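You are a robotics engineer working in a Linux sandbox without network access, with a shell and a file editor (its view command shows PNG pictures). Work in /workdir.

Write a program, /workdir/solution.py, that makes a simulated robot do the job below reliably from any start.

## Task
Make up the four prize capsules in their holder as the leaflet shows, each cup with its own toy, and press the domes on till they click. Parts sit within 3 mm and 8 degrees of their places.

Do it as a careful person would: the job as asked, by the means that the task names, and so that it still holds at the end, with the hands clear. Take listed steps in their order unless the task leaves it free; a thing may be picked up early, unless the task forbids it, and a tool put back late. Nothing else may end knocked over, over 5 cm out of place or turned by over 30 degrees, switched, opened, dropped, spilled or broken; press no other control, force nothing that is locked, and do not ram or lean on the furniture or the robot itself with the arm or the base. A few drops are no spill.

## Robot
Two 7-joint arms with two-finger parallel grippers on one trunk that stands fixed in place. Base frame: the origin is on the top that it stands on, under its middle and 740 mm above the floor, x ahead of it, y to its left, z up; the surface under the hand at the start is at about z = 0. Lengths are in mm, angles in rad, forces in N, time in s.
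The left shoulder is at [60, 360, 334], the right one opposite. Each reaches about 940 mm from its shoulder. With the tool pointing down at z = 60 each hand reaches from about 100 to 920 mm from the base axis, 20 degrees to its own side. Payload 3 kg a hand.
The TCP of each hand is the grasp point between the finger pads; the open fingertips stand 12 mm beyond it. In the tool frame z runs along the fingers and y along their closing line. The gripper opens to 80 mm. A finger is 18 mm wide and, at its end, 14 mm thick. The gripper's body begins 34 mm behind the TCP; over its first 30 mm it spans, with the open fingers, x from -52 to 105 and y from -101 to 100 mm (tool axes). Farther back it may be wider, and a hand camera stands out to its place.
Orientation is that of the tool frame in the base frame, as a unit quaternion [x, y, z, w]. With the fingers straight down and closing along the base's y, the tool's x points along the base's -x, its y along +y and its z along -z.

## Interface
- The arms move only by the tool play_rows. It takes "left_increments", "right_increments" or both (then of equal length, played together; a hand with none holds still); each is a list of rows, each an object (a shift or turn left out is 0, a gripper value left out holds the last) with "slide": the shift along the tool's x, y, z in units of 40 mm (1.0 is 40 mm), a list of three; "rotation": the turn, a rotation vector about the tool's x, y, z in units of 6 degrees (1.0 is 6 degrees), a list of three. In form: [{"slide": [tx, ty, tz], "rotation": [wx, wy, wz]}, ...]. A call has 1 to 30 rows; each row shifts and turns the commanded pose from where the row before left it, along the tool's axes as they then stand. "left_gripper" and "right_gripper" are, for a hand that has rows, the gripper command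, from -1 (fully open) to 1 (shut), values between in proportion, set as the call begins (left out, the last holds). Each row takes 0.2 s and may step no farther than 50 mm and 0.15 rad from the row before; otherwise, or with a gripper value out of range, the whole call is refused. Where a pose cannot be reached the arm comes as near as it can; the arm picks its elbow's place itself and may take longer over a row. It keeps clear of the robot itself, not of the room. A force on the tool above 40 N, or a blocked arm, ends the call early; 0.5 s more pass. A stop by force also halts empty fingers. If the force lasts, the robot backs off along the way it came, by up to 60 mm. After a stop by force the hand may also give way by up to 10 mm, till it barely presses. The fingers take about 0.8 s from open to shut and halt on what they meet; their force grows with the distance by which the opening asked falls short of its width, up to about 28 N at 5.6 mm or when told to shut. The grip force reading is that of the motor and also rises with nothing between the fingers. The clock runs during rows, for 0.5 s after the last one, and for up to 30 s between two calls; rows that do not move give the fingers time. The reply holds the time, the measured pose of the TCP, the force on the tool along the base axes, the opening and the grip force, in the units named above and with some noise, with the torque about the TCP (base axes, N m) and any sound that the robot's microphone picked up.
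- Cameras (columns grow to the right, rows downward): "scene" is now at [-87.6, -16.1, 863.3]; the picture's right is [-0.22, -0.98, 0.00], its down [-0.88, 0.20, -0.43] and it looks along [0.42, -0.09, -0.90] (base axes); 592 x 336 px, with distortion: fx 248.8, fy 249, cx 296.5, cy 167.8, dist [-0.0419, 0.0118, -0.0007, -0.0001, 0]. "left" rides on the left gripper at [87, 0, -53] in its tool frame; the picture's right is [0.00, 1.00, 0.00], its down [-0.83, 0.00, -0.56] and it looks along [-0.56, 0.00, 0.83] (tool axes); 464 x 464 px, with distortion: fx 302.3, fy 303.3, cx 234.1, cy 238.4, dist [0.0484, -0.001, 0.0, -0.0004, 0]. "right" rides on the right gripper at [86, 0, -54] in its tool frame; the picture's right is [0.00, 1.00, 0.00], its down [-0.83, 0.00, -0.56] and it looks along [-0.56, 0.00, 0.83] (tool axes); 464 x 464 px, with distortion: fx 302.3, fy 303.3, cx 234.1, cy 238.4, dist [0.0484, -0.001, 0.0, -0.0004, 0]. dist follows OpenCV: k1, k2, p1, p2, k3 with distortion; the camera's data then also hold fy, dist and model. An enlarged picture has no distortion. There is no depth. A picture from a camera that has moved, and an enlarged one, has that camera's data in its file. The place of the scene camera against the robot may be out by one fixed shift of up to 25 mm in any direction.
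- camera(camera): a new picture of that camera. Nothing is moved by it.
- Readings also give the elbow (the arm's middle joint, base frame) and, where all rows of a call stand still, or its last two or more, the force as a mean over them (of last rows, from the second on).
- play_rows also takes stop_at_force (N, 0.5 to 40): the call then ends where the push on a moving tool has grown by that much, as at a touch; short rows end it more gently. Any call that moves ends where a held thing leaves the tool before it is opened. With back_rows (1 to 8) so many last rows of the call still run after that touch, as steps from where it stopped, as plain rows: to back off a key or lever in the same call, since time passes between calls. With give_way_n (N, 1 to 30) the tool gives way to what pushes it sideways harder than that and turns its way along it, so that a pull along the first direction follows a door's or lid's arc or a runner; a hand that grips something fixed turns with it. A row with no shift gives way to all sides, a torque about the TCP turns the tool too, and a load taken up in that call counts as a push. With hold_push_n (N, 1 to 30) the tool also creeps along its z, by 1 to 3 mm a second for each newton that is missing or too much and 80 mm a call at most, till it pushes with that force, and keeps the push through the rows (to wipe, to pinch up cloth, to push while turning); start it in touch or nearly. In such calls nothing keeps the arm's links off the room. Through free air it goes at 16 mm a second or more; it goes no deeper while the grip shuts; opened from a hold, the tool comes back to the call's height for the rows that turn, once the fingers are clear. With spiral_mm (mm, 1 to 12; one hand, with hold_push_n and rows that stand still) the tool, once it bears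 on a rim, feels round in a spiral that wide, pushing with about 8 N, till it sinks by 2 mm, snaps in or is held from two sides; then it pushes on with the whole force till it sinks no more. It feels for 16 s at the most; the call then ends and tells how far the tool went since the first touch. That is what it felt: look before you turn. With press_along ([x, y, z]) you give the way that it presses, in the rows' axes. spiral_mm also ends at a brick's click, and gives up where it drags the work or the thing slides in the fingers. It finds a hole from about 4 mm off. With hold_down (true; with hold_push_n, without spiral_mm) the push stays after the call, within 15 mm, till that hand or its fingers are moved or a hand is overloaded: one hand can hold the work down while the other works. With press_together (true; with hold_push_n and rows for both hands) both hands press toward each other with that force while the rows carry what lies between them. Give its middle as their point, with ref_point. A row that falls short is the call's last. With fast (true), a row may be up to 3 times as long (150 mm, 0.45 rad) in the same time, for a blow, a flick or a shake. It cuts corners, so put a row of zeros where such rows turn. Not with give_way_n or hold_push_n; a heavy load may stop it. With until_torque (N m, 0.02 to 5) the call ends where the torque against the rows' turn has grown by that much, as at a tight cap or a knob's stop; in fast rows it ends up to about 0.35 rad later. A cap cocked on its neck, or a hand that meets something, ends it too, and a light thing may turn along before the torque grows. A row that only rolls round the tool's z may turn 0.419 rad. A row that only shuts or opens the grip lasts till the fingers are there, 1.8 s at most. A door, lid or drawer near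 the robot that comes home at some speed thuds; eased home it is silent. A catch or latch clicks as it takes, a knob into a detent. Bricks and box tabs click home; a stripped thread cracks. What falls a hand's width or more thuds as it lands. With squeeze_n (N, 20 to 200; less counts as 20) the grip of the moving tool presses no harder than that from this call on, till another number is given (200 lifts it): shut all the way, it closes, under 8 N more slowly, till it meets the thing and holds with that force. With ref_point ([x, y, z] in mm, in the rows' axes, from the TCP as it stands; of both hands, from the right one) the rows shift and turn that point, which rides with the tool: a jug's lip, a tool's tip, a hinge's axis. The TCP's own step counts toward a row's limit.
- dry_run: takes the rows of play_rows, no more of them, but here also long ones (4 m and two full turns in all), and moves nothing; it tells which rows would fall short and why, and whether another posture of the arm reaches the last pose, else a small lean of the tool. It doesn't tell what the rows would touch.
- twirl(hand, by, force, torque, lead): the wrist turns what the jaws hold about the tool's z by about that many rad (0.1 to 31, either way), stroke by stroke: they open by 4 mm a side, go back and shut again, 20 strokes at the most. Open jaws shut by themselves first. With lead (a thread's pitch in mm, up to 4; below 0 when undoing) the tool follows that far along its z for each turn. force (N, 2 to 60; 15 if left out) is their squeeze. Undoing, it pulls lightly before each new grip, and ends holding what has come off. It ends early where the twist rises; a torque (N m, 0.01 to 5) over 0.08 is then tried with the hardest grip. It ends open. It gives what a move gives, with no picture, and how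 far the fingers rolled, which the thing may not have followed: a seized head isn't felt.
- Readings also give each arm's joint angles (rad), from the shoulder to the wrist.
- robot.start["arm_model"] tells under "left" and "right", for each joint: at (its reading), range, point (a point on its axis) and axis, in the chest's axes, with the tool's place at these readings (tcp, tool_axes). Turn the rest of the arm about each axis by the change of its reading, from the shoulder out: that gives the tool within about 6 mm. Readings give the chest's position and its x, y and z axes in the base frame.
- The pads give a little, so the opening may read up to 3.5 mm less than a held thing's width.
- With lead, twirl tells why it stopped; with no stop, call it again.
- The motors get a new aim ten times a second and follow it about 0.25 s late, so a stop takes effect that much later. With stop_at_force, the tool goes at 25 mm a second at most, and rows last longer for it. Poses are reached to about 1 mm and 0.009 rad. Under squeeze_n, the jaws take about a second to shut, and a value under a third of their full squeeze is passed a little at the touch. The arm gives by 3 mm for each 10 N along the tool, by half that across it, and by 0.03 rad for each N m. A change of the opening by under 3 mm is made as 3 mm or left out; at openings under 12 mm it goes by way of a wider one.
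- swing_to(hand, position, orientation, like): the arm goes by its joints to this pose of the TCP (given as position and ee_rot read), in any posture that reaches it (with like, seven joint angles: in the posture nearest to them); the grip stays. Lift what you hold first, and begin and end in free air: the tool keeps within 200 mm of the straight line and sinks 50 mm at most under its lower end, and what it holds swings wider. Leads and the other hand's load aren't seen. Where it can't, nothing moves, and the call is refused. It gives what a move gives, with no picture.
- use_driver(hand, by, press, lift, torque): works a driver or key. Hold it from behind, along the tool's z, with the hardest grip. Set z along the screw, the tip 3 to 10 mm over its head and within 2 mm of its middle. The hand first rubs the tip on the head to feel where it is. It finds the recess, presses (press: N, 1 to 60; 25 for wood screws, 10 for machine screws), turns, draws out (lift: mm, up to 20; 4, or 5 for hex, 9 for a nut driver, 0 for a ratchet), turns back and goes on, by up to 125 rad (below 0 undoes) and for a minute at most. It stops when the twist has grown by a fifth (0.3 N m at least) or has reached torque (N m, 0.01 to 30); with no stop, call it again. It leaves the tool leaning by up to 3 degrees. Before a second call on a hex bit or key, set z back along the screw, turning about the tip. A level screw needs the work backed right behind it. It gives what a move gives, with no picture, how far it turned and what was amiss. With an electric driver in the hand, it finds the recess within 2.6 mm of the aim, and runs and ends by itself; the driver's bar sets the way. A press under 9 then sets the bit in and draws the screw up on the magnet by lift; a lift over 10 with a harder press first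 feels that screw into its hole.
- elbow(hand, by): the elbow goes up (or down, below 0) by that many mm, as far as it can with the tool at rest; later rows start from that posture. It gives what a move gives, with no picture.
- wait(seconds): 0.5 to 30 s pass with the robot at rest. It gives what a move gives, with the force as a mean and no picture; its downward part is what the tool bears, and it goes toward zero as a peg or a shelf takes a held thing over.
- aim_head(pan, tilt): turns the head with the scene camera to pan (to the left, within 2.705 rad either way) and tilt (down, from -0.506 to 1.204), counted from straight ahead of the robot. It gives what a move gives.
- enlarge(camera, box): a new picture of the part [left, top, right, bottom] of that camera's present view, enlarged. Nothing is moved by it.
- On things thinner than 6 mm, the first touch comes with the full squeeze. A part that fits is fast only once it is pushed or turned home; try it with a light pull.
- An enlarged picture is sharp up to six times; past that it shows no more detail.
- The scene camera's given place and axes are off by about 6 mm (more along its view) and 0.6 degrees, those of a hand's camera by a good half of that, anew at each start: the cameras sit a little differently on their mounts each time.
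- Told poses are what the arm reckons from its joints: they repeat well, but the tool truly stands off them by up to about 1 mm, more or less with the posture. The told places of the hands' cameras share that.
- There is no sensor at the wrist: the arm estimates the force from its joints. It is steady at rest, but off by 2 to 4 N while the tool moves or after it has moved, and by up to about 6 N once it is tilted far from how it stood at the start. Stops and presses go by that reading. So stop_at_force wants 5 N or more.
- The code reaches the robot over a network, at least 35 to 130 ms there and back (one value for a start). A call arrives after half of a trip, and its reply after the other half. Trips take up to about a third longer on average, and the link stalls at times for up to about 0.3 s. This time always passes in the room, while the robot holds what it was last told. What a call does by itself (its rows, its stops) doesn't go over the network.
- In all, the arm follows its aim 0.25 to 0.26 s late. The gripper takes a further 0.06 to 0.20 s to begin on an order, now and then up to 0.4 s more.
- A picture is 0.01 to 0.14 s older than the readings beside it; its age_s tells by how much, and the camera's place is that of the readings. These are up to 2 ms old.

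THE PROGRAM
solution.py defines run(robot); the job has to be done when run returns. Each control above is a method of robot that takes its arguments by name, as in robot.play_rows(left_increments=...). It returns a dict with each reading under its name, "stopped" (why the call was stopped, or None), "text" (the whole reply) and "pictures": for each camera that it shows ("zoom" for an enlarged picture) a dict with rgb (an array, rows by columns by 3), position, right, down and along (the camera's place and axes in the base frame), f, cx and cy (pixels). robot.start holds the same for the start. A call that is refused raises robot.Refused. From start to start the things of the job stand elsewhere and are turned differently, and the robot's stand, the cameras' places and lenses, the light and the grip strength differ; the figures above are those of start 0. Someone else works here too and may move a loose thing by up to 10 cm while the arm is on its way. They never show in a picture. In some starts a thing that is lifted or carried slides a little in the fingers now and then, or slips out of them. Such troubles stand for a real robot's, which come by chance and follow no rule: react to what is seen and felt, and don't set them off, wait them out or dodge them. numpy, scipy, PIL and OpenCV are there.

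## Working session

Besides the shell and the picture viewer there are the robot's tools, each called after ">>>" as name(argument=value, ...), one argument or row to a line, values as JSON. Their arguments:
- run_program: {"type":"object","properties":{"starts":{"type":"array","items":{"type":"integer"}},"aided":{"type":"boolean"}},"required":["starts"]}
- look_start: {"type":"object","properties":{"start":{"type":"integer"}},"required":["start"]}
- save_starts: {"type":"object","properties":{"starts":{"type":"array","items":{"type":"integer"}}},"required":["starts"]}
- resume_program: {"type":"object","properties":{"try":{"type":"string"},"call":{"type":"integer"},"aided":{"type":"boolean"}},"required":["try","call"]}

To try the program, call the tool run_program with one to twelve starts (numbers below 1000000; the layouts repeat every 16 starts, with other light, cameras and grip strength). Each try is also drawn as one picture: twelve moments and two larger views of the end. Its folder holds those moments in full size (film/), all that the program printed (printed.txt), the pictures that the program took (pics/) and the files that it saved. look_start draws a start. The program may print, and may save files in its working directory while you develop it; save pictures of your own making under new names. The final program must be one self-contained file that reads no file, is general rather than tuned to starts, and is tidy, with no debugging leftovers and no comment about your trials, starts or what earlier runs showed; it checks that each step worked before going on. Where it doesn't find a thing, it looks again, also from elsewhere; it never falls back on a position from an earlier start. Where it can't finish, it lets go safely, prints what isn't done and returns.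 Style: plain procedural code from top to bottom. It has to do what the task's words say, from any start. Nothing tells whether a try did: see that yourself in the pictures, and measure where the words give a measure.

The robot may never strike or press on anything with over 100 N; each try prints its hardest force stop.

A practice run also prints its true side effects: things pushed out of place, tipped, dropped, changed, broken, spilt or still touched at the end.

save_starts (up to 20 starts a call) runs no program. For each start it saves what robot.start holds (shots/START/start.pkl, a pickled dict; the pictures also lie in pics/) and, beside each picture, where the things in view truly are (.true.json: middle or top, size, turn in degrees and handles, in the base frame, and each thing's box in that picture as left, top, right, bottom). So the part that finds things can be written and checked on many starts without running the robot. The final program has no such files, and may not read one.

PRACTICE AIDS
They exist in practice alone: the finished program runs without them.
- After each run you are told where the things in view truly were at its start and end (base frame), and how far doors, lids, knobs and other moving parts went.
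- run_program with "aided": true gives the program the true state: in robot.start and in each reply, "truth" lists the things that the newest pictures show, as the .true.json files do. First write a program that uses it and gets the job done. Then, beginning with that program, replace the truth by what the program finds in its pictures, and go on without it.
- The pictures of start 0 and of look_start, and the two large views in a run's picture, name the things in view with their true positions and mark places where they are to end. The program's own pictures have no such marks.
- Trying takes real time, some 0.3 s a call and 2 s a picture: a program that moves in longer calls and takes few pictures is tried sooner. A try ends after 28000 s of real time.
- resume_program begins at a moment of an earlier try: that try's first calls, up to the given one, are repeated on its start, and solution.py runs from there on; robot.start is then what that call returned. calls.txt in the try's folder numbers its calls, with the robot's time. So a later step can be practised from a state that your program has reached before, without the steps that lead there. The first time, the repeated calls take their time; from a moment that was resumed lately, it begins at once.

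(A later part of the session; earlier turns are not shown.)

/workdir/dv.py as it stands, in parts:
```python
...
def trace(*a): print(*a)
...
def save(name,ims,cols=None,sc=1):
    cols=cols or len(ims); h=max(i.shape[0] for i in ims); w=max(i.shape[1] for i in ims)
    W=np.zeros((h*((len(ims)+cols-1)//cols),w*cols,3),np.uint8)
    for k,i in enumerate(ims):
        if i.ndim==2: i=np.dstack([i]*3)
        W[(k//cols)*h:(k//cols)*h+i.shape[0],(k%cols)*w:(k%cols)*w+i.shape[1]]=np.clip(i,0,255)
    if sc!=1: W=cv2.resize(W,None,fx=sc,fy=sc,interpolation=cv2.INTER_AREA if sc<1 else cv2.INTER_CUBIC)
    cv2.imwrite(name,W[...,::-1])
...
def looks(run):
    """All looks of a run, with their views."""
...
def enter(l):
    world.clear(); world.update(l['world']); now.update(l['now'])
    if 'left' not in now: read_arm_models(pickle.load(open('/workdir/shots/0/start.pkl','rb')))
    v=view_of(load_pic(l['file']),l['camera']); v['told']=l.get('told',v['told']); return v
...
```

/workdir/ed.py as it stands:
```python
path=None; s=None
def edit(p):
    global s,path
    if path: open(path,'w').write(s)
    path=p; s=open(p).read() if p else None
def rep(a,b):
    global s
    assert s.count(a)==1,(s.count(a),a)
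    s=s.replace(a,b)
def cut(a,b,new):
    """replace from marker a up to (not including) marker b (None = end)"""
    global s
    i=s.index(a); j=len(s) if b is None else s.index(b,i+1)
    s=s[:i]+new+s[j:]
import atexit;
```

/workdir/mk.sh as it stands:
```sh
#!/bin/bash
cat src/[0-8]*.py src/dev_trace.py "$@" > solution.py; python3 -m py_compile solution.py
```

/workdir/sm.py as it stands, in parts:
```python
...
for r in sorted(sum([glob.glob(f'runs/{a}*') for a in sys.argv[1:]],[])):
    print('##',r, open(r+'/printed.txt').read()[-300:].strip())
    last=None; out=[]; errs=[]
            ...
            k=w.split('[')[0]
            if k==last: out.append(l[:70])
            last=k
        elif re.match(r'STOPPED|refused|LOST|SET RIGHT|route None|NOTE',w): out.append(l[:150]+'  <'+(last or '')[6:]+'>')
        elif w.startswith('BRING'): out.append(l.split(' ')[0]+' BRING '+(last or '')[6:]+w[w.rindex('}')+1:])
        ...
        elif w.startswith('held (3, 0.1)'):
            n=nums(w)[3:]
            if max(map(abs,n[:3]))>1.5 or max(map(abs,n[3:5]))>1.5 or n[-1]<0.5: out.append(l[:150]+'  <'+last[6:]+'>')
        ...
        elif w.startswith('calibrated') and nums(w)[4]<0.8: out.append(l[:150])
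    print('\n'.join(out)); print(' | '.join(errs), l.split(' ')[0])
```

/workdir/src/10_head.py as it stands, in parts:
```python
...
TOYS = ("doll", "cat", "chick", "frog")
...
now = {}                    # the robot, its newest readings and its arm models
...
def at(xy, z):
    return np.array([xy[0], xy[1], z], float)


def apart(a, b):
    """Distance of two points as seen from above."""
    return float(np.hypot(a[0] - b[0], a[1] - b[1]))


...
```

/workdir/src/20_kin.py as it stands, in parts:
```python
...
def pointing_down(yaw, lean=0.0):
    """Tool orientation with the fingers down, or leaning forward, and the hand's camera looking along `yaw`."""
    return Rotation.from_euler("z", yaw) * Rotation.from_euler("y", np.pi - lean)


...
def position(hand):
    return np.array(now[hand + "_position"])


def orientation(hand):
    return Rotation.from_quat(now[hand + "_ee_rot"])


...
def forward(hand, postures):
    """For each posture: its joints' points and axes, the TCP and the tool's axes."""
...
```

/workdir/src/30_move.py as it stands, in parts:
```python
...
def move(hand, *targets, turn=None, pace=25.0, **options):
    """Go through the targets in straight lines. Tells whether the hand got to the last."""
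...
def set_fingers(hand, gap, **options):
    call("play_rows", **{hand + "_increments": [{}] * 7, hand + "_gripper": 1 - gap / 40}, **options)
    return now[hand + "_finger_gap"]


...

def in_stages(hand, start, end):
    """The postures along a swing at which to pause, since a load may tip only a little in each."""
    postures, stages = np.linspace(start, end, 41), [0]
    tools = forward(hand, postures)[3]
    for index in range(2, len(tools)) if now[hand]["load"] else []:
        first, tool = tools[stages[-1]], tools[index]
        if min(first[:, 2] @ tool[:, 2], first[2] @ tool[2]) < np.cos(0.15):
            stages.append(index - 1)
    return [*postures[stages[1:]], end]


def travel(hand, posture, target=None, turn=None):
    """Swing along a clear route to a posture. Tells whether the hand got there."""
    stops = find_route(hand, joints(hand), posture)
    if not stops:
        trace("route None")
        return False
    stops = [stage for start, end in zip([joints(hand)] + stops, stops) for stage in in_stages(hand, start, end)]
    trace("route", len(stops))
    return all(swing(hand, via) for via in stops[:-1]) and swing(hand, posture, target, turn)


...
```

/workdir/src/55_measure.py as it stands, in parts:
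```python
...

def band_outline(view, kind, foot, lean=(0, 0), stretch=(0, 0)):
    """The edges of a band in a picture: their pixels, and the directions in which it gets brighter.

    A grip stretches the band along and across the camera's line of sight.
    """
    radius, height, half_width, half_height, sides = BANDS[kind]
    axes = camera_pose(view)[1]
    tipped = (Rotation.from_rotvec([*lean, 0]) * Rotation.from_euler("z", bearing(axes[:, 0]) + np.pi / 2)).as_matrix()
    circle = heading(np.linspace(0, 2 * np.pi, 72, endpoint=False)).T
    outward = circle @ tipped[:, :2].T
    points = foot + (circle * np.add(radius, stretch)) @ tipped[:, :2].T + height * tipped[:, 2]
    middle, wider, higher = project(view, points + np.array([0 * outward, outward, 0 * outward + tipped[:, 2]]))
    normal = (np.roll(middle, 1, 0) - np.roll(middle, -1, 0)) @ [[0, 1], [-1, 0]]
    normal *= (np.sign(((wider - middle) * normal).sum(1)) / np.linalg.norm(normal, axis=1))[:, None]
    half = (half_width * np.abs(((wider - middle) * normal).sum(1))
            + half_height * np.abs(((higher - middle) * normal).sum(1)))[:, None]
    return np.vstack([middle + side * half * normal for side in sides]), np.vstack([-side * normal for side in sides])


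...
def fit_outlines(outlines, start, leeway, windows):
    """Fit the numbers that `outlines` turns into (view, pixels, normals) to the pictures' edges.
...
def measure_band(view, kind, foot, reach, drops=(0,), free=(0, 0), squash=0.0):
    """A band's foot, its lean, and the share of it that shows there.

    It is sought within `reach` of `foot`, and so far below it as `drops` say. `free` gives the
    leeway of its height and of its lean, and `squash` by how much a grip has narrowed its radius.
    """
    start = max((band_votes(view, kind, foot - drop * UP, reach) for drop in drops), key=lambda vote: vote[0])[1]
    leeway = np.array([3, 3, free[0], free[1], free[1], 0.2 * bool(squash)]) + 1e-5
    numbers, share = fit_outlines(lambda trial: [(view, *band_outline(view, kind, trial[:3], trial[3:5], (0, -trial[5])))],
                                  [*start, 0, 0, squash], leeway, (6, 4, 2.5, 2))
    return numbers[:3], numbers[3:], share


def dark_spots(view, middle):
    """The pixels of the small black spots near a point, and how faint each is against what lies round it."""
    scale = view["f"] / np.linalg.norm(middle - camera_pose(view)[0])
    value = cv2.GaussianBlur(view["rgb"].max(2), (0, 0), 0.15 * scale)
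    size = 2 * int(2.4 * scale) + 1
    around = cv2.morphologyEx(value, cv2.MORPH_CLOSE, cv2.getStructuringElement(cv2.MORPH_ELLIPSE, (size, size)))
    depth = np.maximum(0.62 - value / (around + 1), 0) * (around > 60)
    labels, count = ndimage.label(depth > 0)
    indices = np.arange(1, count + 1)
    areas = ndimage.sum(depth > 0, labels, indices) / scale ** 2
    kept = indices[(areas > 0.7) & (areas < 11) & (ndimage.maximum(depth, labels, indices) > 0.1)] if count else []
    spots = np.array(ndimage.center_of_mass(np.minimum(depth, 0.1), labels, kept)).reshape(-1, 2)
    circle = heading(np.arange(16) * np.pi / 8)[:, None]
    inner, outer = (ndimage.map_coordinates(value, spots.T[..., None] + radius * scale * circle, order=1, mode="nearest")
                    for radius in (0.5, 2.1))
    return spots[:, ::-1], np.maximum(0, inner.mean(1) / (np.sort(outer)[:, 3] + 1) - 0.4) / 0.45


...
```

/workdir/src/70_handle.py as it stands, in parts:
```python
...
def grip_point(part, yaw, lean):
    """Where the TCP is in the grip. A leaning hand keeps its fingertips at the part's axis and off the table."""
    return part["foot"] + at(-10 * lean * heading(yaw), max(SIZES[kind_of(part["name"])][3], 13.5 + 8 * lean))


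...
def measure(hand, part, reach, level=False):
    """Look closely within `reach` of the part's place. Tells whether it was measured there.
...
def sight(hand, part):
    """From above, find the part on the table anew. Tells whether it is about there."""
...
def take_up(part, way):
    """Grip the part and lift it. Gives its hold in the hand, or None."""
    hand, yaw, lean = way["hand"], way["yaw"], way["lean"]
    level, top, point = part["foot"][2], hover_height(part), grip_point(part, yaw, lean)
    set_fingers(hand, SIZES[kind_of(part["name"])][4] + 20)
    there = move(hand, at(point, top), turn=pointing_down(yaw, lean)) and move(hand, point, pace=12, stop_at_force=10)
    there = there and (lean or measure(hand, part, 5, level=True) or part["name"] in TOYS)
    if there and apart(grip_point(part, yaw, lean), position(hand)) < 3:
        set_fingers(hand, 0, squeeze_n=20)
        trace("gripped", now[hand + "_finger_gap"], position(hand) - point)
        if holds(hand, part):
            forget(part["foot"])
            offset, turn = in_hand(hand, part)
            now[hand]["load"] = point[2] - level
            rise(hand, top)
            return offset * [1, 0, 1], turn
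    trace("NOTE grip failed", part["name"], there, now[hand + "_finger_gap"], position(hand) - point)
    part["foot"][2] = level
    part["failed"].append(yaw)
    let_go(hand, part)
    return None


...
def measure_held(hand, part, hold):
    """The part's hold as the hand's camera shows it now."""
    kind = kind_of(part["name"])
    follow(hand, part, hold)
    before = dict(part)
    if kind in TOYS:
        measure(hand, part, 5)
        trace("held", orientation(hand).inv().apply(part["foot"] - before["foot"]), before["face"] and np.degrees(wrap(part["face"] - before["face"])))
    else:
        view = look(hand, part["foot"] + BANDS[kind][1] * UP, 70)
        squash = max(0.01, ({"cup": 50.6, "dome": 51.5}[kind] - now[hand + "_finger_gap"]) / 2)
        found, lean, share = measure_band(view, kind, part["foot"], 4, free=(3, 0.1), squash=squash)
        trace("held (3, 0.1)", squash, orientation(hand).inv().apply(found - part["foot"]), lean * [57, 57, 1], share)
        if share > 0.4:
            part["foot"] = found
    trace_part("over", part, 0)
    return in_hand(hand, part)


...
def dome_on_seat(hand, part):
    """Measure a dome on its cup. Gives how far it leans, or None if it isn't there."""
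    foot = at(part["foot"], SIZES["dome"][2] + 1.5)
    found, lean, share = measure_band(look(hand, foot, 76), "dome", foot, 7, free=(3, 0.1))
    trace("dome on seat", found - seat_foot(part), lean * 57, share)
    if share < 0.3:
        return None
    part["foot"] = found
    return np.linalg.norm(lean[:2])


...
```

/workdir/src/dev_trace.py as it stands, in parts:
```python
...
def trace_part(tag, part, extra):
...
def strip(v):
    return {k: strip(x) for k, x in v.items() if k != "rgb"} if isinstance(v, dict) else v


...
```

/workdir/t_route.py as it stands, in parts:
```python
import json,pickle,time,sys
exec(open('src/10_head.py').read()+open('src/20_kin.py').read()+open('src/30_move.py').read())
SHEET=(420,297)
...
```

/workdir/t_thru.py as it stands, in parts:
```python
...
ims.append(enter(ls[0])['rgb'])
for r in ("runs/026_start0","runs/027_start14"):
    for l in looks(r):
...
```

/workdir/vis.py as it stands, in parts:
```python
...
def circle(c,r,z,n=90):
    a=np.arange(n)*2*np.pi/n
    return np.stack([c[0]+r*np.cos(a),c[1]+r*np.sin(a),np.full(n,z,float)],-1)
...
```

```bash
cd /workdir && cat > t_sw.py <<'E'
from dv import *
L=looks("runs/027_start14"); enter(L[-1])
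D=pickle.load(open(glob.glob('runs/036*/swings.pkl')[0],'rb'))
ok=np.array([d[1] for d in D]); print(len(D),(~ok).sum())
def feat(q0,q1):
    Q=np.linspace(q0,q1,21); _,_,tcp,tool=forward('right',Q)
    ang=lambda c:np.degrees(np.arccos(np.clip(c,-1,1)))
    R=Rotation.from_matrix(tool); rv=(R[0].inv()*R[-1]).as_rotvec()
    sl=(R[0]*Rotation.from_rotvec(np.linspace(0,1,21)[:,None]*rv)).as_matrix()
    up=tool[:,2,:]@tool[0,2]; tz=tool[:,:,2]@tool[0,:,2]; tilt=ang(-tool[:,2,2])
    return dict(up=ang(up).max(),upend=ang(up[-1]),upover=ang(up).max()-ang(up[-1]),tz=ang(tz).max(),tilt=tilt.max(),t0=tilt[0],t1=tilt[-1],over=tilt.max()-max(tilt[0],tilt[-1]),
       slerp=ang((sl[:,:,2]*tool[:,:,2]).sum(1)).max(),slerpup=ang((sl[:,2]*tool[:,2]).sum(1)).max(),d5=abs(q1-q0)[4],j6=abs(q1[5]),dq=abs(q1-q0).max(),chord=np.linalg.norm(tcp[-1]-tcp[0]))
F=[feat(d[2],d[3]) for d in D]
for k in F[0]:
    v=np.array([f[k] for f in F]); errs=[(((v>t)!=~ok).sum(),t) for t in v]; print(k,min(errs),v[ok].max().round(2),v[~ok].min().round(2))
import matplotlib; matplotlib.use('Agg'); import matplotlib.pyplot as plt
fig,ax=plt.subplots(2,3,figsize=(13,8))
for a,(x,y) in zip(ax.ravel(),(('upend','up'),('t0','tilt'),('d5','up'),('slerp','up'),('j6','d5'),('upend','upover'))):
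    a.scatter([f[x] for f in F],[f[y] for f in F],c=np.where(ok,'g','r'),s=9); a.set_xlabel(x); a.set_ylabel(y)
plt.tight_layout(); plt.savefig('tmp.png',dpi=80)
E
python3 t_sw.py
```

```text
260 78
up (np.int64(62), np.float64(22.431722321960795)) 35.72 5.65
upend (np.int64(69), np.float64(22.431722321960795)) 35.72 0.01
upover (np.int64(57), np.float64(2.0282796947815047)) 6.12 0.0
tz (np.int64(75), np.float64(28.85764814547108)) 29.25 5.08
tilt (np.int64(77), np.float64(29.567082704977967)) 29.57 10.95
t0 (np.int64(78), np.float64(29.492908901862368)) 29.49 0.03
t1 (np.int64(78), np.float64(29.567082704977967)) 29.57 0.0
over (np.int64(42), np.float64(1.255229113478664)) 3.46 0.0
slerp (np.int64(43), np.float64(4.442909148988233)) 10.96 0.19
slerpup (np.int64(43), np.float64(4.30454634399863)) 32.49 0.21
d5 (np.int64(42), np.float64(1.29045)) 2.67 0.6
j6 (np.int64(76), np.float64(0.42088199018311134)) 0.71 0.0
dq (np.int64(47), np.float64(1.5031649742654802)) 3.55 0.82
chord (np.int64(62), np.float64(132.147931730296)) 334.02 17.51Traceback (most recent call last):
  File "/workdir/t_sw.py", line 16, in <module>
    import matplotlib; matplotlib.use('Agg'); import matplotlib.pyplot as plt
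    ^^^^^^^^^^^^^^^^^
ModuleNotFoundError: No module named 'matplotlib'
```

```bash
cd /workdir && python3 - <<'E'
import re
s=open('t_sw.py').read()
s=s[:s.index('for k in F[0]')]+'''
ims=[]
for x,y in (('upend','up'),('t0','tilt'),('d5','over'),('slerp','over'),('t1','over'),('dq','slerp')):
    im=np.full((400,420,3),255,np.uint8); X=np.array([f[x] for f in F]); Y=np.array([f[y] for f in F]); mx,my=np.percentile(X,99),np.percentile(Y,97)
    for a,b,o in zip(X,Y,ok): cv2.circle(im,(int(20+380*a/mx),int(380-350*b/my)),2,(0,160,0) if o else (255,0,0),-1)
    cv2.putText(im,f"x={x} {mx:.1f} y={y} {my:.1f}",(10,15),0,0.5,(0,0,0)); ims.append(im)
save('tmp.png',ims,3)
'''
open('t_sw.py','w').write(s)
E
python3 t_sw.py
```

```text
260 78
```

View /workdir/tmp.png

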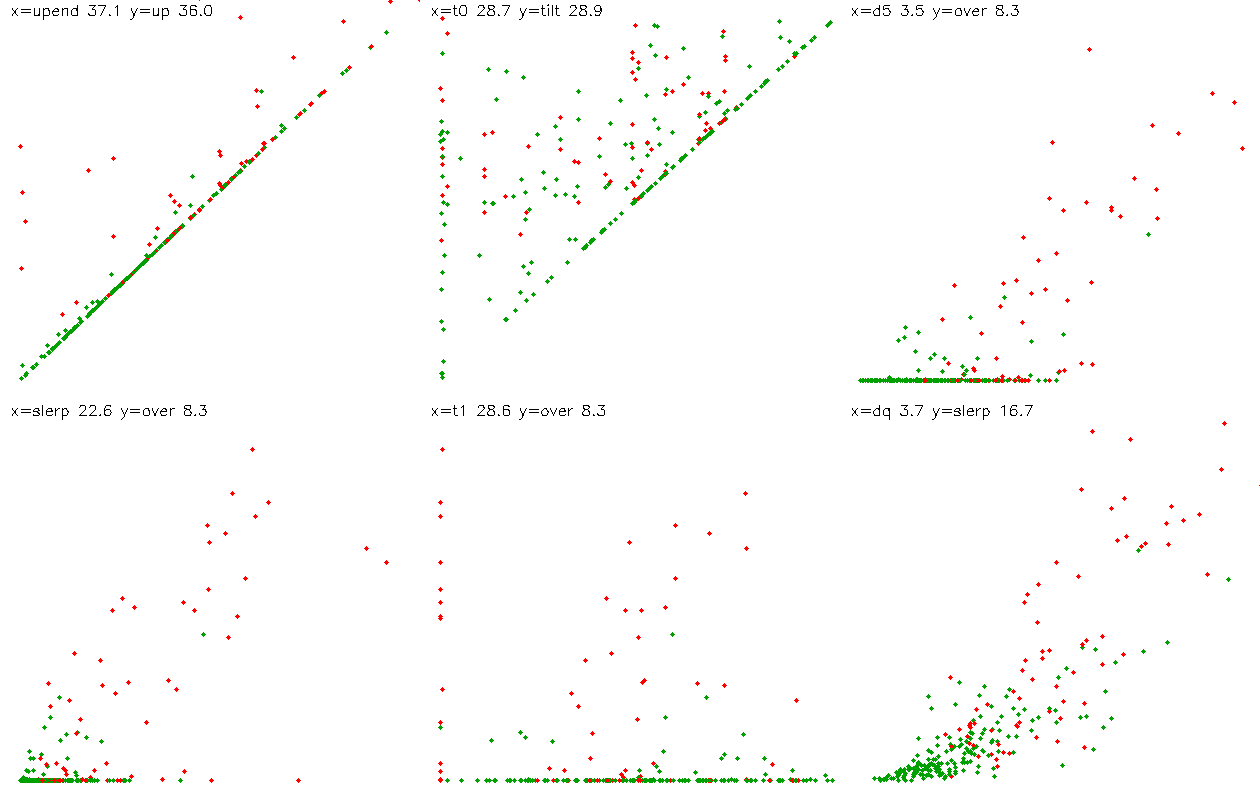

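```bash
cd /workdir && python3 - <<'E'
from ed import *
edit('src/30_move.py')
cut("def in_stages","def travel",'''def in_stages(hand, start, end):
    """The postures along a swing at which to pause: with a load, the forearm may roll only a little in each."""
    return np.linspace(start, end, 2 + int(abs(end[4] - start[4]) / 0.45) * bool(now[hand]["load"]))[1:]


''')
edit('src/55_measure.py')
rep('''def band_outline(view, kind, foot, lean=(0, 0), stretch=(0, 0)):''','''def band_outline(view, kind, foot, lean=(0, 0), squash=0.0):''')
rep("A grip stretches the band along and across the camera's line of sight.","A grip narrows the band's radius across the camera's line of sight by `squash`.")
rep("(circle * np.add(radius, stretch))","(circle * [radius, radius - squash])")
cut("    leeway = np.array([3, 3, free[0]","def dark_spots",'''    numbers, share = fit_outlines(lambda trial: [(view, *band_outline(view, kind, trial[:3], trial[3:], squash))],
                                  [*start, 0, 0], np.array([3, 3, free[0], free[1], free[1]]) + 1e-5, (6, 4, 2.5, 2))
    return numbers[:3], numbers[3:], share


''')
edit('src/70_handle.py')
cut('''        squash = max(0.01''','''    trace_part("over"''','''        squash = 0.73 if kind == "cup" else max(0, 51 - now[hand + "_finger_gap"]) / 2
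        found, lean, share = measure_band(view, kind, part["foot"], 4, free=(3, 0.1), squash=squash)
        trace("held (3, 0.1)", squash, orientation(hand).inv().apply(found - part["foot"]), lean * 57, share)
        if share > (0.75 if kind == "cup" else 0.45):
            part["foot"] = found
''')
rep("np.linalg.norm(lean[:2])","np.linalg.norm(lean)")
edit('sm.py')
rep("n=nums(w)[3:]","n=nums(w)[3:]")
rep("print('\\n'.join(out));","print('\\n'.join(o[:170] for o in (out if len(out)<16 else out[:14]+['... %d more'%(len(out)-14)])));")
rep("open(r+'/printed.txt').read()[-300:].strip()","open(r+'/printed.txt').read()[-150:].strip()")
rep("if k==last: out.append(l[:70])","pass")
rep("out.append(l[:150]+'  <'+(last or '')[6:]+'>')","out.append(re.sub(r'stopped in row|; the commanded.*|the force on the tool changed by as much as was asked| it found no way.*','',l)[:130]+'  <'+(last or '')[6:]+'>')")
edit(None)
E
./mk.sh; cat > t_held.py <<'E'
from dv import *
E=[]
for r in sorted(glob.glob('runs/035*')+glob.glob('runs/027*')):
    for l in looks(r):
        if l['by'] in('measure_held','set_down') and l['width']==70 and 'cup' in l['part']['name']:
            v=enter(l); hand=l['camera']; foot=l['part']['foot']; R=orientation(hand)
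            f,lean,sh=measure_band(v,'cup',foot,4,free=(3,0.1),squash=0.73)
            E.append([*R.inv().apply(f-foot),*lean*57,sh])
E=np.array(E); g=E[:,5]>0.75; print(E[g].std(0),np.abs(E[g]).max(0),E[~g])
E
python3 t_held.py
```

```text
[0.44 0.27 0.3  0.35 0.32 0.07] [1.53 0.84 0.95 0.96 0.88 1.  ] [[ 3.64  0.54 -1.95 -0.65  1.05  0.65]
 [ 3.61  0.3  -1.95 -0.18  0.81  0.61]]
```

```bash
cd /workdir && python3 - <<'E'
from ed import *
edit('src/70_handle.py')
rep('''        if share > (0.75 if kind == "cup" else 0.45):
''','''        if share > 0.45 if kind == "dome" else share > 0.75 and np.linalg.norm(found - part["foot"]) > 1.8:
''')
edit(None)
E
./mk.sh
```

```text
(no output)
```

>>> run_program(
  starts=[14],
  aided=true,
)

```text
start 14: the program ran to its end; ended at 556 s after 409 calls; force stops 0; side effects: none; picture: runs/037_start14/film.png
truly, at the start (base frame, mm): pink capsule cup middle [434.0, 398.0, 13.0], turned 24.0 degrees; toy doll middle [253.0, 74.0, 16.0], turned 46.0 degrees; blue capsule cup middle [134.0, 115.0, 13.0], turned -17.0 degrees; toy cat middle [421.0, -197.0, 18.0], turned 151.0 degrees; orange capsule cup middle [69.0, 217.0, 13.0], turned -150.0 degrees; toy chick middle [233.0, -138.0, 16.0], turned -104.0 degrees; purple capsule cup middle [471.0, 305.0, 13.0], turned 128.0 degrees; toy frog middle [183.0, -90.0, 15.0], turned -168.0 degrees; clear capsule dome middle [183.0, -209.0, 16.0], turned 71.0 degrees; clear capsule dome middle [275.0, -467.0, 16.0], turned 178.0 degrees; clear capsule dome middle [434.0, -33.0, 16.0], turned -105.0 degrees; clear capsule dome middle [391.0, -345.0, 16.0], turned -81.0 degrees; capsule leaflet middle [616.0, 8.0, 133.0], turned -101.0 degrees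; gift box leaflet middle [901.0, 330.0, 133.0], turned 90.0 degrees
truly, at the end (base frame, mm): pink capsule cup middle [340.0, 91.0, 25.0], turned 9.0 degrees; toy doll middle [340.0, 90.0, 32.0], turned -91.0 degrees; blue capsule cup middle [340.0, 10.0, 25.0], turned -47.0 degrees; toy cat middle [340.0, 10.0, 34.0], turned -91.0 degrees; orange capsule cup middle [339.0, -70.0, 25.0], turned 136.0 degrees; toy chick middle [339.0, -71.0, 32.0], turned -91.0 degrees; purple capsule cup middle [340.0, -150.0, 25.0], turned 113.0 degrees; toy frog middle [339.0, -150.0, 31.0], turned -90.0 degrees; clear capsule dome middle [340.0, 10.0, 50.0], turned 131.0 degrees; clear capsule dome middle [340.0, -150.0, 50.0], turned -48.0 degrees; clear capsule dome middle [340.0, 91.0, 50.0], turned 13.0 degrees; clear capsule dome middle [339.0, -70.0, 50.0], turned -36.0 degrees
```

```bash
cd /workdir && python3 sm.py 037; grep -E "press|capsule|dome on" runs/037*/trace.txt | cut -c1-120 | head -40
```

```text
## runs/037_start14 
[112] BRING orange cup 2  right 0.3 4.78
[428] STOPPED play_rows  5 (left hand):   <dome 2 >
[428] NOTE grip failed dome False 70.2 [ 0.02  0.44 -0.4 ]  <dome 2 >
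cup 0.9 dol 0.5/-1 dom 0.9 | cup 0.6 cat 0.6/-1 dom 0.6 | cup 1.6 chi 2.0/-1 dom 1.6 | cup 0.7 fro 1.7/0 dom 0.7 [556]
[358] dome on seat [ 0.73 -0.83  0.74] [-0.05 -0.28] 0.81
[365] press [ 0.02 -0.32 45.66] [1.  0.4 0.4] 0
[366] press [ 0.12 -0.42 45.36] [0.8 0.6 2.7] 0
[367] press [ 0.32 -0.22 45.26] [1.5 0.7 7.7] 0
[368] press [ 0.62 -0.62 45.06] [ 1.1  1.3 10.1] 0
[369] press [ 0.82 -0.72 44.96] [ 0.4  1.3 13.1] 0
[370] press [ 1.12 -1.02 44.76] [ 0.4  2.  17.8] 0
[371] press [ 1.22 -1.32 43.76] [-1.1  3.4 19.1] 1
[375] dome on seat [ 0.65 -0.32 -0.26] [-0.04 -0.24] 0.81
[376] capsule True [-0.08  0.51 -1.  ]
[401] dome on seat [ 0.55 -1.54  0.92] [-0.24 -0.34] 0.79
[408] press [ 0.14 -0.62 45.68] [0.3 1.4 0.2] 0
[409] press [ 0.34 -0.82 45.28] [0.  1.8 3.2] 0
[410] press [ 0.14 -0.72 44.98] [0.7 1.4 4.8] 0
[411] press [ 0.84 -1.62 45.18] [-0.4  2.9  8.9] 0
[412] press [ 0.84 -1.62 45.08] [-0.1  2.7 11.5] 0
[413] press [ 0.64 -1.12 43.88] [-1.2  4.  14.1] 1
[417] dome on seat [ 0.56 -1.69 -0.65] [-0.08 -0.3 ] 0.88
[418] capsule True [ 0.01 -0.15 -1.57]
[475] dome on seat [-0.04 -1.39  1.1 ] [-0.11 -0.12] 0.76
[482] press [ 0.47  0.03 45.9 ] [0.6 0.2 0. ] 0
[483] press [ 0.47 -0.17 45.2 ] [0.5 0.6 3.3] 0
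[484] press [ 0.57 -0.47 45.1 ] [0.2 1.  5.3] 0
[484] press [ 0.57 -0.67 44.8 ] [ 0.3  0.9 10.4] 0
[486] press [ 0.57 -0.87 44.7 ] [ 0.6  0.6 13.6] 0
[486] press [ 0.77 -0.67 43.7 ] [ 0.8  0.9 13.6] 1
[490] dome on seat [-0.32 -1.35 -0.17] [-0.16 -0.22] 0.82
[492] capsule True [-0.27  0.03 -1.27]
[533] dome on seat [ 0.44 -1.08  0.08] [-0.28 -0.06] 0.71
[540] press [ 0.23  0.22 45.92] [-0.4  0.5  0.2] 0
[541] press [ 0.63  0.52 45.42] [-0.6  0.3  4.1] 0
[542] press [ 0.33  0.92 45.32] [-0.1  0.1  5.1] 0
[542] press [ 1.43  0.62 45.02] [-1.3  0.6 10.3] 0
[544] press [ 1.63  0.72 44.82] [-1.3  0.5 13.6] 0
[544] press [ 0.93  0.92 43.72] [-1.6 -0.7 15.3] 1
[549] dome on seat [ 0.03 -1.02 -1.22] [-0.14 -0.08] 0.85
[550] capsule True [-0.41  0.06 -1.3 ]
```

```bash
cd /workdir && grep -B4 -A2 "grip failed" runs/037*/trace.txt | cut -c1-220; python3 - <<'E'
from ed import *
edit('src/70_handle.py')
cut('''    there = move(hand, at(point, top)''','''        set_fingers(hand, 0, squeeze_n=20)''','''    if move(hand, at(point, top), turn=pointing_down(yaw, lean)):
        move(hand, point, pace=12, stop_at_force=10)
    there = np.linalg.norm(position(hand) - point) < 3
    there = there and (lean or measure(hand, part, 5, level=True) or part["name"] in TOYS)
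    if there and apart(grip_point(part, yaw, lean), position(hand)) < 3:
''')
edit(None)
E
./mk.sh
```

```text
[423] swing left [ 388. -342.   60.] [ 1.13  1.1  -0.    1.04  0.    1.   -0.96] [ 1.14  1.1  -0.01  1.04  0.02  1.   -0.97] None
[423] sight dome 0.9 [ 3.12 -3.62]
[423] band dome [ 391.48 -345.74   -0.  ] None 0.94 | err [ 0.48 -0.74 -0.  ] tilt 0
[428] STOPPED play_rows stopped in row 5 (left hand): the force on the tool changed by as much as was asked; the commanded pose now lies on the row's line, as far along as the tool got
[428] NOTE grip failed dome False 70.2 [ 0.02  0.44 -0.4 ]
[434] route 3
[437] swing left [349. -67. 194.] [ 1.08  0.43 -0.1   1.81  0.    1.5  -0.72] [ 1.06  0.43 -0.07  1.81 -0.01  1.5  -0.71] None
```

>>> run_program(
  starts=[1,2,3,4,5,6,7,8],
  aided=true,
)

```text
start 1: the program ran to its end; ended at 565 s after 412 calls; force stops 0; side effects: none; picture: runs/038_start1/film.png
truly, at the start (base frame, mm): pink capsule cup middle [233.0, 306.0, 13.0], turned 98.0 degrees; toy doll middle [262.0, -239.0, 16.0], turned 16.0 degrees; blue capsule cup middle [210.0, 135.0, 13.0], turned -11.0 degrees; toy cat middle [176.0, -242.0, 18.0], turned 148.0 degrees; orange capsule cup middle [445.0, -29.0, 13.0], turned -89.0 degrees; toy chick middle [367.0, -490.0, 16.0], turned -82.0 degrees; purple capsule cup middle [210.0, -93.0, 13.0], turned 52.0 degrees; toy frog middle [405.0, -182.0, 15.0], turned -104.0 degrees; clear capsule dome middle [428.0, -462.0, 16.0], turned -180.0 degrees; clear capsule dome middle [284.0, -431.0, 16.0], turned 121.0 degrees; clear capsule dome middle [395.0, -591.0, 16.0], turned -163.0 degrees; capsule leaflet middle [619.0, -154.0, 133.0], turned -89.0 degrees; gift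 box leaflet middle [901.0, 230.0, 133.0], turned 90.0 degrees
truly, at the end (base frame, mm): pink capsule cup middle [341.0, -10.0, 25.0], turned -8.0 degrees; toy doll middle [341.0, -10.0, 32.0], turned -90.0 degrees; blue capsule cup middle [340.0, -90.0, 25.0], turned -27.0 degrees; toy cat middle [340.0, -90.0, 34.0], turned -90.0 degrees; orange capsule cup middle [340.0, -170.0, 25.0], turned -104.0 degrees; toy chick middle [340.0, -170.0, 32.0], turned -90.0 degrees; purple capsule cup middle [340.0, -249.0, 25.0], turned 82.0 degrees; toy frog middle [340.0, -249.0, 31.0], turned -91.0 degrees; clear capsule dome middle [340.0, -249.0, 50.0], turned 75.0 degrees; clear capsule dome middle [340.0, -90.0, 50.0], turned -60.0 degrees; clear capsule dome middle [341.0, -10.0, 50.0], turned -29.0 degrees; clear capsule dome middle [340.0, -170.0, 50.0], turned -104.0 degrees

start 2: the program ran to its end; ended at 552 s after 397 calls; force stops 0; side effects: none; picture: runs/038_start2/film.png
truly, at the start (base frame, mm): pink capsule cup middle [413.0, 207.0, 13.0], turned 65.0 degrees; toy doll middle [412.0, -326.0, 16.0], turned -104.0 degrees; blue capsule cup middle [484.0, 336.0, 13.0], turned -51.0 degrees; toy cat middle [473.0, 81.0, 18.0], turned 173.0 degrees; orange capsule cup middle [241.0, 124.0, 13.0], turned -25.0 degrees; toy chick middle [222.0, -39.0, 16.0], turned 14.0 degrees; purple capsule cup middle [283.0, 261.0, 13.0], turned -164.0 degrees; toy frog middle [481.0, 134.0, 15.0], turned 174.0 degrees; clear capsule dome middle [262.0, -409.0, 16.0], turned 126.0 degrees; clear capsule dome middle [175.0, -198.0, 16.0], turned 146.0 degrees; clear capsule dome middle [448.0, -25.0, 16.0], turned -136.0 degrees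; clear capsule dome middle [406.0, -538.0, 16.0], turned 43.0 degrees; capsule leaflet middle [632.0, -27.0, 133.0], turned -88.0 degrees; gift box leaflet middle [901.0, 280.0, 133.0], turned 90.0 degrees
truly, at the end (base frame, mm): pink capsule cup middle [341.0, 40.0, 25.0], turned 95.0 degrees; toy doll middle [341.0, 39.0, 32.0], turned -92.0 degrees; blue capsule cup middle [340.0, -41.0, 25.0], turned -60.0 degrees; toy cat middle [340.0, -40.0, 34.0], turned -93.0 degrees; orange capsule cup middle [340.0, -120.0, 25.0], turned -40.0 degrees; toy chick middle [340.0, -121.0, 32.0], turned -91.0 degrees; purple capsule cup middle [340.0, -200.0, 25.0], turned 136.0 degrees; toy frog middle [340.0, -200.0, 31.0], turned -90.0 degrees; clear capsule dome middle [340.0, -120.0, 50.0], turned -11.0 degrees; clear capsule dome middle [340.0, -41.0, 50.0], turned -169.0 degrees; clear capsule dome middle [341.0, 40.0, 50.0], turned -152.0 degrees; clear capsule dome middle [340.0, -200.0, 50.0], turned 74.0 degrees

start 3: the program ran to its end; ended at 1815 s after 1202 calls; force stops 0; side effects: none; picture: runs/038_start3/film.png
truly, at the start (base frame, mm): pink capsule cup middle [180.0, -80.0, 13.0], turned -157.0 degrees; toy doll middle [229.0, 125.0, 16.0], turned 54.0 degrees; blue capsule cup middle [310.0, 155.0, 13.0], turned -140.0 degrees; toy cat middle [235.0, -264.0, 18.0], turned -169.0 degrees; orange capsule cup middle [314.0, 339.0, 13.0], turned 96.0 degrees; toy chick middle [282.0, -512.0, 16.0], turned 133.0 degrees; purple capsule cup middle [444.0, -117.0, 13.0], turned 71.0 degrees; toy frog middle [93.0, 215.0, 15.0], turned -27.0 degrees; clear capsule dome middle [447.0, -353.0, 16.0], turned 132.0 degrees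; clear capsule dome middle [273.0, -200.0, 16.0], turned -87.0 degrees; clear capsule dome middle [447.0, -255.0, 16.0], turned -158.0 degrees; capsule leaflet middle [632.0, -41.0, 133.0], turned -95.0 degrees
truly, at the end (base frame, mm): pink capsule cup middle [341.0, -10.0, 25.0], turned -128.0 degrees; toy doll middle [342.0, -10.0, 32.0], turned -90.0 degrees; blue capsule cup middle [339.0, -90.0, 25.0], turned -125.0 degrees; toy cat middle [152.0, -243.0, 11.0], turned 96.0 degrees; orange capsule cup middle [340.0, -170.0, 25.0], turned 141.0 degrees; toy chick middle [339.0, -170.0, 32.0], turned -90.0 degrees; purple capsule cup middle [340.0, -249.0, 25.0], turned 71.0 degrees; toy frog middle [340.0, -249.0, 31.0], turned -91.0 degrees; clear capsule dome middle [340.0, -249.0, 50.0], turned 168.0 degrees; clear capsule dome middle [341.0, -10.0, 50.0], turned -57.0 degrees; clear capsule dome middle [340.0, -170.0, 50.0], turned -158.0 degrees
Not done: capsule 2 from the left lacks its cat, dome. The cat: it doesn't get into its place.

start 4: the program ran to its end; ended at 737 s after 464 calls; force stops 0; side effects: none; picture: runs/038_start4/film.png
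truly, at the start (base frame, mm): pink capsule cup middle [472.0, 117.0, 13.0], turned -42.0 degrees; toy doll middle [256.0, -126.0, 16.0], turned -85.0 degrees; blue capsule cup middle [175.0, 4.0, 13.0], turned -136.0 degrees; toy cat middle [269.0, -25.0, 18.0], turned -21.0 degrees; orange capsule cup middle [429.0, -102.0, 13.0], turned 145.0 degrees; purple capsule cup middle [175.0, 261.0, 13.0], turned -96.0 degrees; toy frog middle [239.0, -208.0, 15.0], turned -13.0 degrees; clear capsule dome middle [277.0, -377.0, 16.0], turned -28.0 degrees; clear capsule dome middle [438.0, -273.0, 16.0], turned 34.0 degrees; clear capsule dome middle [173.0, -101.0, 16.0], turned -152.0 degrees; clear capsule dome middle [377.0, -432.0, 16.0], turned -120.0 degrees; capsule leaflet middle [624.0, -155.0, 133.0], turned -96.0 degrees; gift box leaflet middle [901.0, 230.0, 133.0], turned 90.0 degrees
truly, at the end (base frame, mm): pink capsule cup middle [339.0, -10.0, 25.0], turned -44.0 degrees; toy doll middle [340.0, -10.0, 32.0], turned -91.0 degrees; blue capsule cup middle [341.0, -90.0, 25.0], turned -150.0 degrees; toy cat middle [341.0, -90.0, 34.0], turned -90.0 degrees; orange capsule cup middle [340.0, -170.0, 25.0], turned 146.0 degrees; purple capsule cup middle [340.0, -250.0, 25.0], turned 127.0 degrees; toy frog middle [340.0, -250.0, 31.0], turned -91.0 degrees; clear capsule dome middle [341.0, -90.0, 50.0], turned 61.0 degrees; clear capsule dome middle [339.0, -10.0, 50.0], turned 48.0 degrees; clear capsule dome middle [174.0, -42.0, 16.0], turned -152.0 degrees; clear capsule dome middle [340.0, -250.0, 50.0], turned -75.0 degrees
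Not done: capsule 3 from the left lacks its chick, dome. The chick: it can't be found.

start 5: the program ran to its end; ended at 614 s after 408 calls; force stops 0; side effects: none; picture: runs/038_start5/film.png
truly, at the start (base frame, mm): pink capsule cup middle [217.0, 192.0, 13.0], turned -25.0 degrees; toy doll middle [441.0, -195.0, 16.0], turned 13.0 degrees; blue capsule cup middle [428.0, 73.0, 13.0], turned -120.0 degrees; toy cat middle [130.0, -204.0, 18.0], turned -153.0 degrees; orange capsule cup middle [318.0, 124.0, 13.0], turned -47.0 degrees; toy chick middle [194.0, -335.0, 16.0], turned 66.0 degrees; purple capsule cup middle [248.0, -148.0, 13.0], turned -75.0 degrees; toy frog middle [439.0, -41.0, 15.0], turned -47.0 degrees; clear capsule dome middle [433.0, -486.0, 16.0], turned 76.0 degrees; clear capsule dome middle [244.0, -263.0, 16.0], turned -140.0 degrees; clear capsule dome middle [442.0, -336.0, 16.0], turned -108.0 degrees; capsule leaflet middle [621.0, -170.0, 133.0], turned -98.0 degrees
truly, at the end (base frame, mm): pink capsule cup middle [340.0, -110.0, 25.0], turned -70.0 degrees; toy doll middle [340.0, -110.0, 32.0], turned -90.0 degrees; blue capsule cup middle [340.0, -189.0, 25.0], turned -120.0 degrees; toy cat middle [340.0, -189.0, 34.0], turned -89.0 degrees; orange capsule cup middle [341.0, -269.0, 25.0], turned -17.0 degrees; toy chick middle [340.0, -270.0, 32.0], turned -91.0 degrees; purple capsule cup middle [340.0, -350.0, 25.0], turned -90.0 degrees; toy frog middle [340.0, -350.0, 31.0], turned -91.0 degrees; clear capsule dome middle [341.0, -269.0, 50.0], turned 136.0 degrees; clear capsule dome middle [340.0, -110.0, 50.0], turned -155.0 degrees; clear capsule dome middle [340.0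, -189.0, 50.0], turned -109.0 degrees
Not done: capsule 4 from the left lacks its dome. The dome: no arm can get to it.

start 6: the program ran to its end; ended at 565 s after 411 calls; force stops 0; side effects: none; picture: runs/038_start6/film.png
truly, at the start (base frame, mm): pink capsule cup middle [377.0, 467.0, 13.0], turned 85.0 degrees; toy doll middle [435.0, 416.0, 16.0], turned 0.0 degrees; blue capsule cup middle [432.0, 145.0, 13.0], turned -102.0 degrees; toy cat middle [226.0, 79.0, 18.0], turned -76.0 degrees; orange capsule cup middle [150.0, 227.0, 13.0], turned 35.0 degrees; toy chick middle [410.0, 349.0, 16.0], turned 172.0 degrees; purple capsule cup middle [246.0, 299.0, 13.0], turned 111.0 degrees; toy frog middle [250.0, -82.0, 15.0], turned 38.0 degrees; clear capsule dome middle [246.0, 192.0, 16.0], turned -79.0 degrees; clear capsule dome middle [157.0, -221.0, 16.0], turned 148.0 degrees; clear capsule dome middle [434.0, -230.0, 16.0], turned -76.0 degrees; clear capsule dome middle [115.0, -72.0, 16.0], turned 58.0 degrees; capsule leaflet middle [638.0, 183.0, 133.0], turned -85.0 degrees
truly, at the end (base frame, mm): pink capsule cup middle [340.0, 290.0, 25.0], turned 25.0 degrees; toy doll middle [340.0, 290.0, 32.0], turned -90.0 degrees; blue capsule cup middle [340.0, 210.0, 25.0], turned -88.0 degrees; toy cat middle [341.0, 210.0, 34.0], turned -90.0 degrees; orange capsule cup middle [339.0, 130.0, 25.0], turned -25.0 degrees; toy chick middle [339.0, 130.0, 32.0], turned -90.0 degrees; purple capsule cup middle [340.0, 50.0, 25.0], turned 21.0 degrees; toy frog middle [340.0, 50.0, 31.0], turned -90.0 degrees; clear capsule dome middle [340.0, 290.0, 50.0], turned -78.0 degrees; clear capsule dome middle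 [340.0, 50.0, 50.0], turned -151.0 degrees; clear capsule dome middle [339.0, 130.0, 50.0], turned 13.0 degrees; clear capsule dome middle [340.0, 210.0, 50.0], turned -168.0 degrees; dish cloth middle [551.0, -699.0, 41.0], its own corners [[393.0, -854.0, 41.0], [695.0, -857.0, 42.0], [704.0, -553.0, 41.0], [401.0, -551.0, 41.0]], 100% lying open

start 7: the program ran to its end; ended at 484 s after 353 calls; force stops 0; side effects: none; picture: runs/038_start7/film.png
truly, at the start (base frame, mm): pink capsule cup middle [283.0, 445.0, 13.0], turned -3.0 degrees; toy doll middle [212.0, 161.0, 16.0], turned 22.0 degrees; blue capsule cup middle [449.0, 266.0, 13.0], turned -116.0 degrees; toy cat middle [245.0, -6.0, 18.0], turned -66.0 degrees; orange capsule cup middle [453.0, 88.0, 13.0], turned 87.0 degrees; toy chick middle [245.0, 66.0, 16.0], turned 149.0 degrees; purple capsule cup middle [194.0, 247.0, 13.0], turned 5.0 degrees; toy frog middle [90.0, -152.0, 15.0], turned 35.0 degrees; clear capsule dome middle [340.0, -482.0, 16.0], turned 24.0 degrees; clear capsule dome middle [284.0, -253.0, 16.0], turned -170.0 degrees; clear capsule dome middle [465.0, -270.0, 16.0], turned -32.0 degrees; clear capsule dome middle [259.0, -104.0, 16.0], turned 56.0 degrees; capsule leaflet middle [635.0, -38.0, 133.0], turned -85.0 degrees
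truly, at the end (base frame, mm): pink capsule cup middle [340.0, 91.0, 25.0], turned 147.0 degrees; toy doll middle [341.0, 91.0, 32.0], turned -90.0 degrees; blue capsule cup middle [340.0, 10.0, 25.0], turned -146.0 degrees; toy cat middle [341.0, 10.0, 34.0], turned -90.0 degrees; orange capsule cup middle [340.0, -70.0, 25.0], turned 71.0 degrees; toy chick middle [341.0, -70.0, 32.0], turned -91.0 degrees; purple capsule cup middle [340.0, -150.0, 25.0], turned -69.0 degrees; toy frog middle [340.0, -150.0, 31.0], turned -89.0 degrees; clear capsule dome middle [340.0, -150.0, 50.0], turned 84.0 degrees; clear capsule dome middle [340.0, 10.0, 50.0], turned 130.0 degrees; clear capsule dome middle [340.0, -70.0, 50.0], turned -47.0 degrees; clear capsule dome middle [340.0, 91.0, 50.0], turned 101.0 degrees

start 8: the program ran to its end; ended at 485 s after 358 calls; force stops 0; side effects: none; picture: runs/038_start8/film.png
truly, at the start (base frame, mm): pink capsule cup middle [146.0, 130.0, 13.0], turned 128.0 degrees; toy doll middle [427.0, -299.0, 16.0], turned -81.0 degrees; blue capsule cup middle [529.0, 77.0, 13.0], turned -110.0 degrees; toy cat middle [292.0, 79.0, 18.0], turned -73.0 degrees; orange capsule cup middle [144.0, 32.0, 13.0], turned 153.0 degrees; toy chick middle [240.0, -253.0, 16.0], turned 96.0 degrees; purple capsule cup middle [393.0, -8.0, 13.0], turned 168.0 degrees; clear capsule dome middle [416.0, -388.0, 16.0], turned 153.0 degrees; clear capsule dome middle [467.0, -677.0, 16.0], turned -97.0 degrees; capsule leaflet middle [609.0, -202.0, 133.0], turned -78.0 degrees
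truly, at the end (base frame, mm): pink capsule cup middle [340.0, -109.0, 25.0], turned 129.0 degrees; toy doll middle [341.0, -110.0, 32.0], turned -90.0 degrees; blue capsule cup middle [340.0, -190.0, 25.0], turned -95.0 degrees; toy cat middle [340.0, -189.0, 34.0], turned -90.0 degrees; orange capsule cup middle [341.0, -270.0, 25.0], turned 153.0 degrees; toy chick middle [341.0, -270.0, 32.0], turned -91.0 degrees; purple capsule cup middle [340.0, -349.0, 25.0], turned 122.0 degrees; toy frog middle [340.0, -351.0, 31.0], turned -91.0 degrees; clear capsule dome middle [340.0, -109.0, 50.0], turned 169.0 degrees; clear capsule dome middle [341.0, -270.0, 50.0], turned -7.0 degrees; clear capsule dome middle [182.0, -385.0, 16.0], turned 22.0 degrees
Not done: capsule 2 from the left lacks its dome. The dome: no arm can get to it.
Not done: capsule 4 from the left lacks its dome. The dome: no arm can get to it.
```

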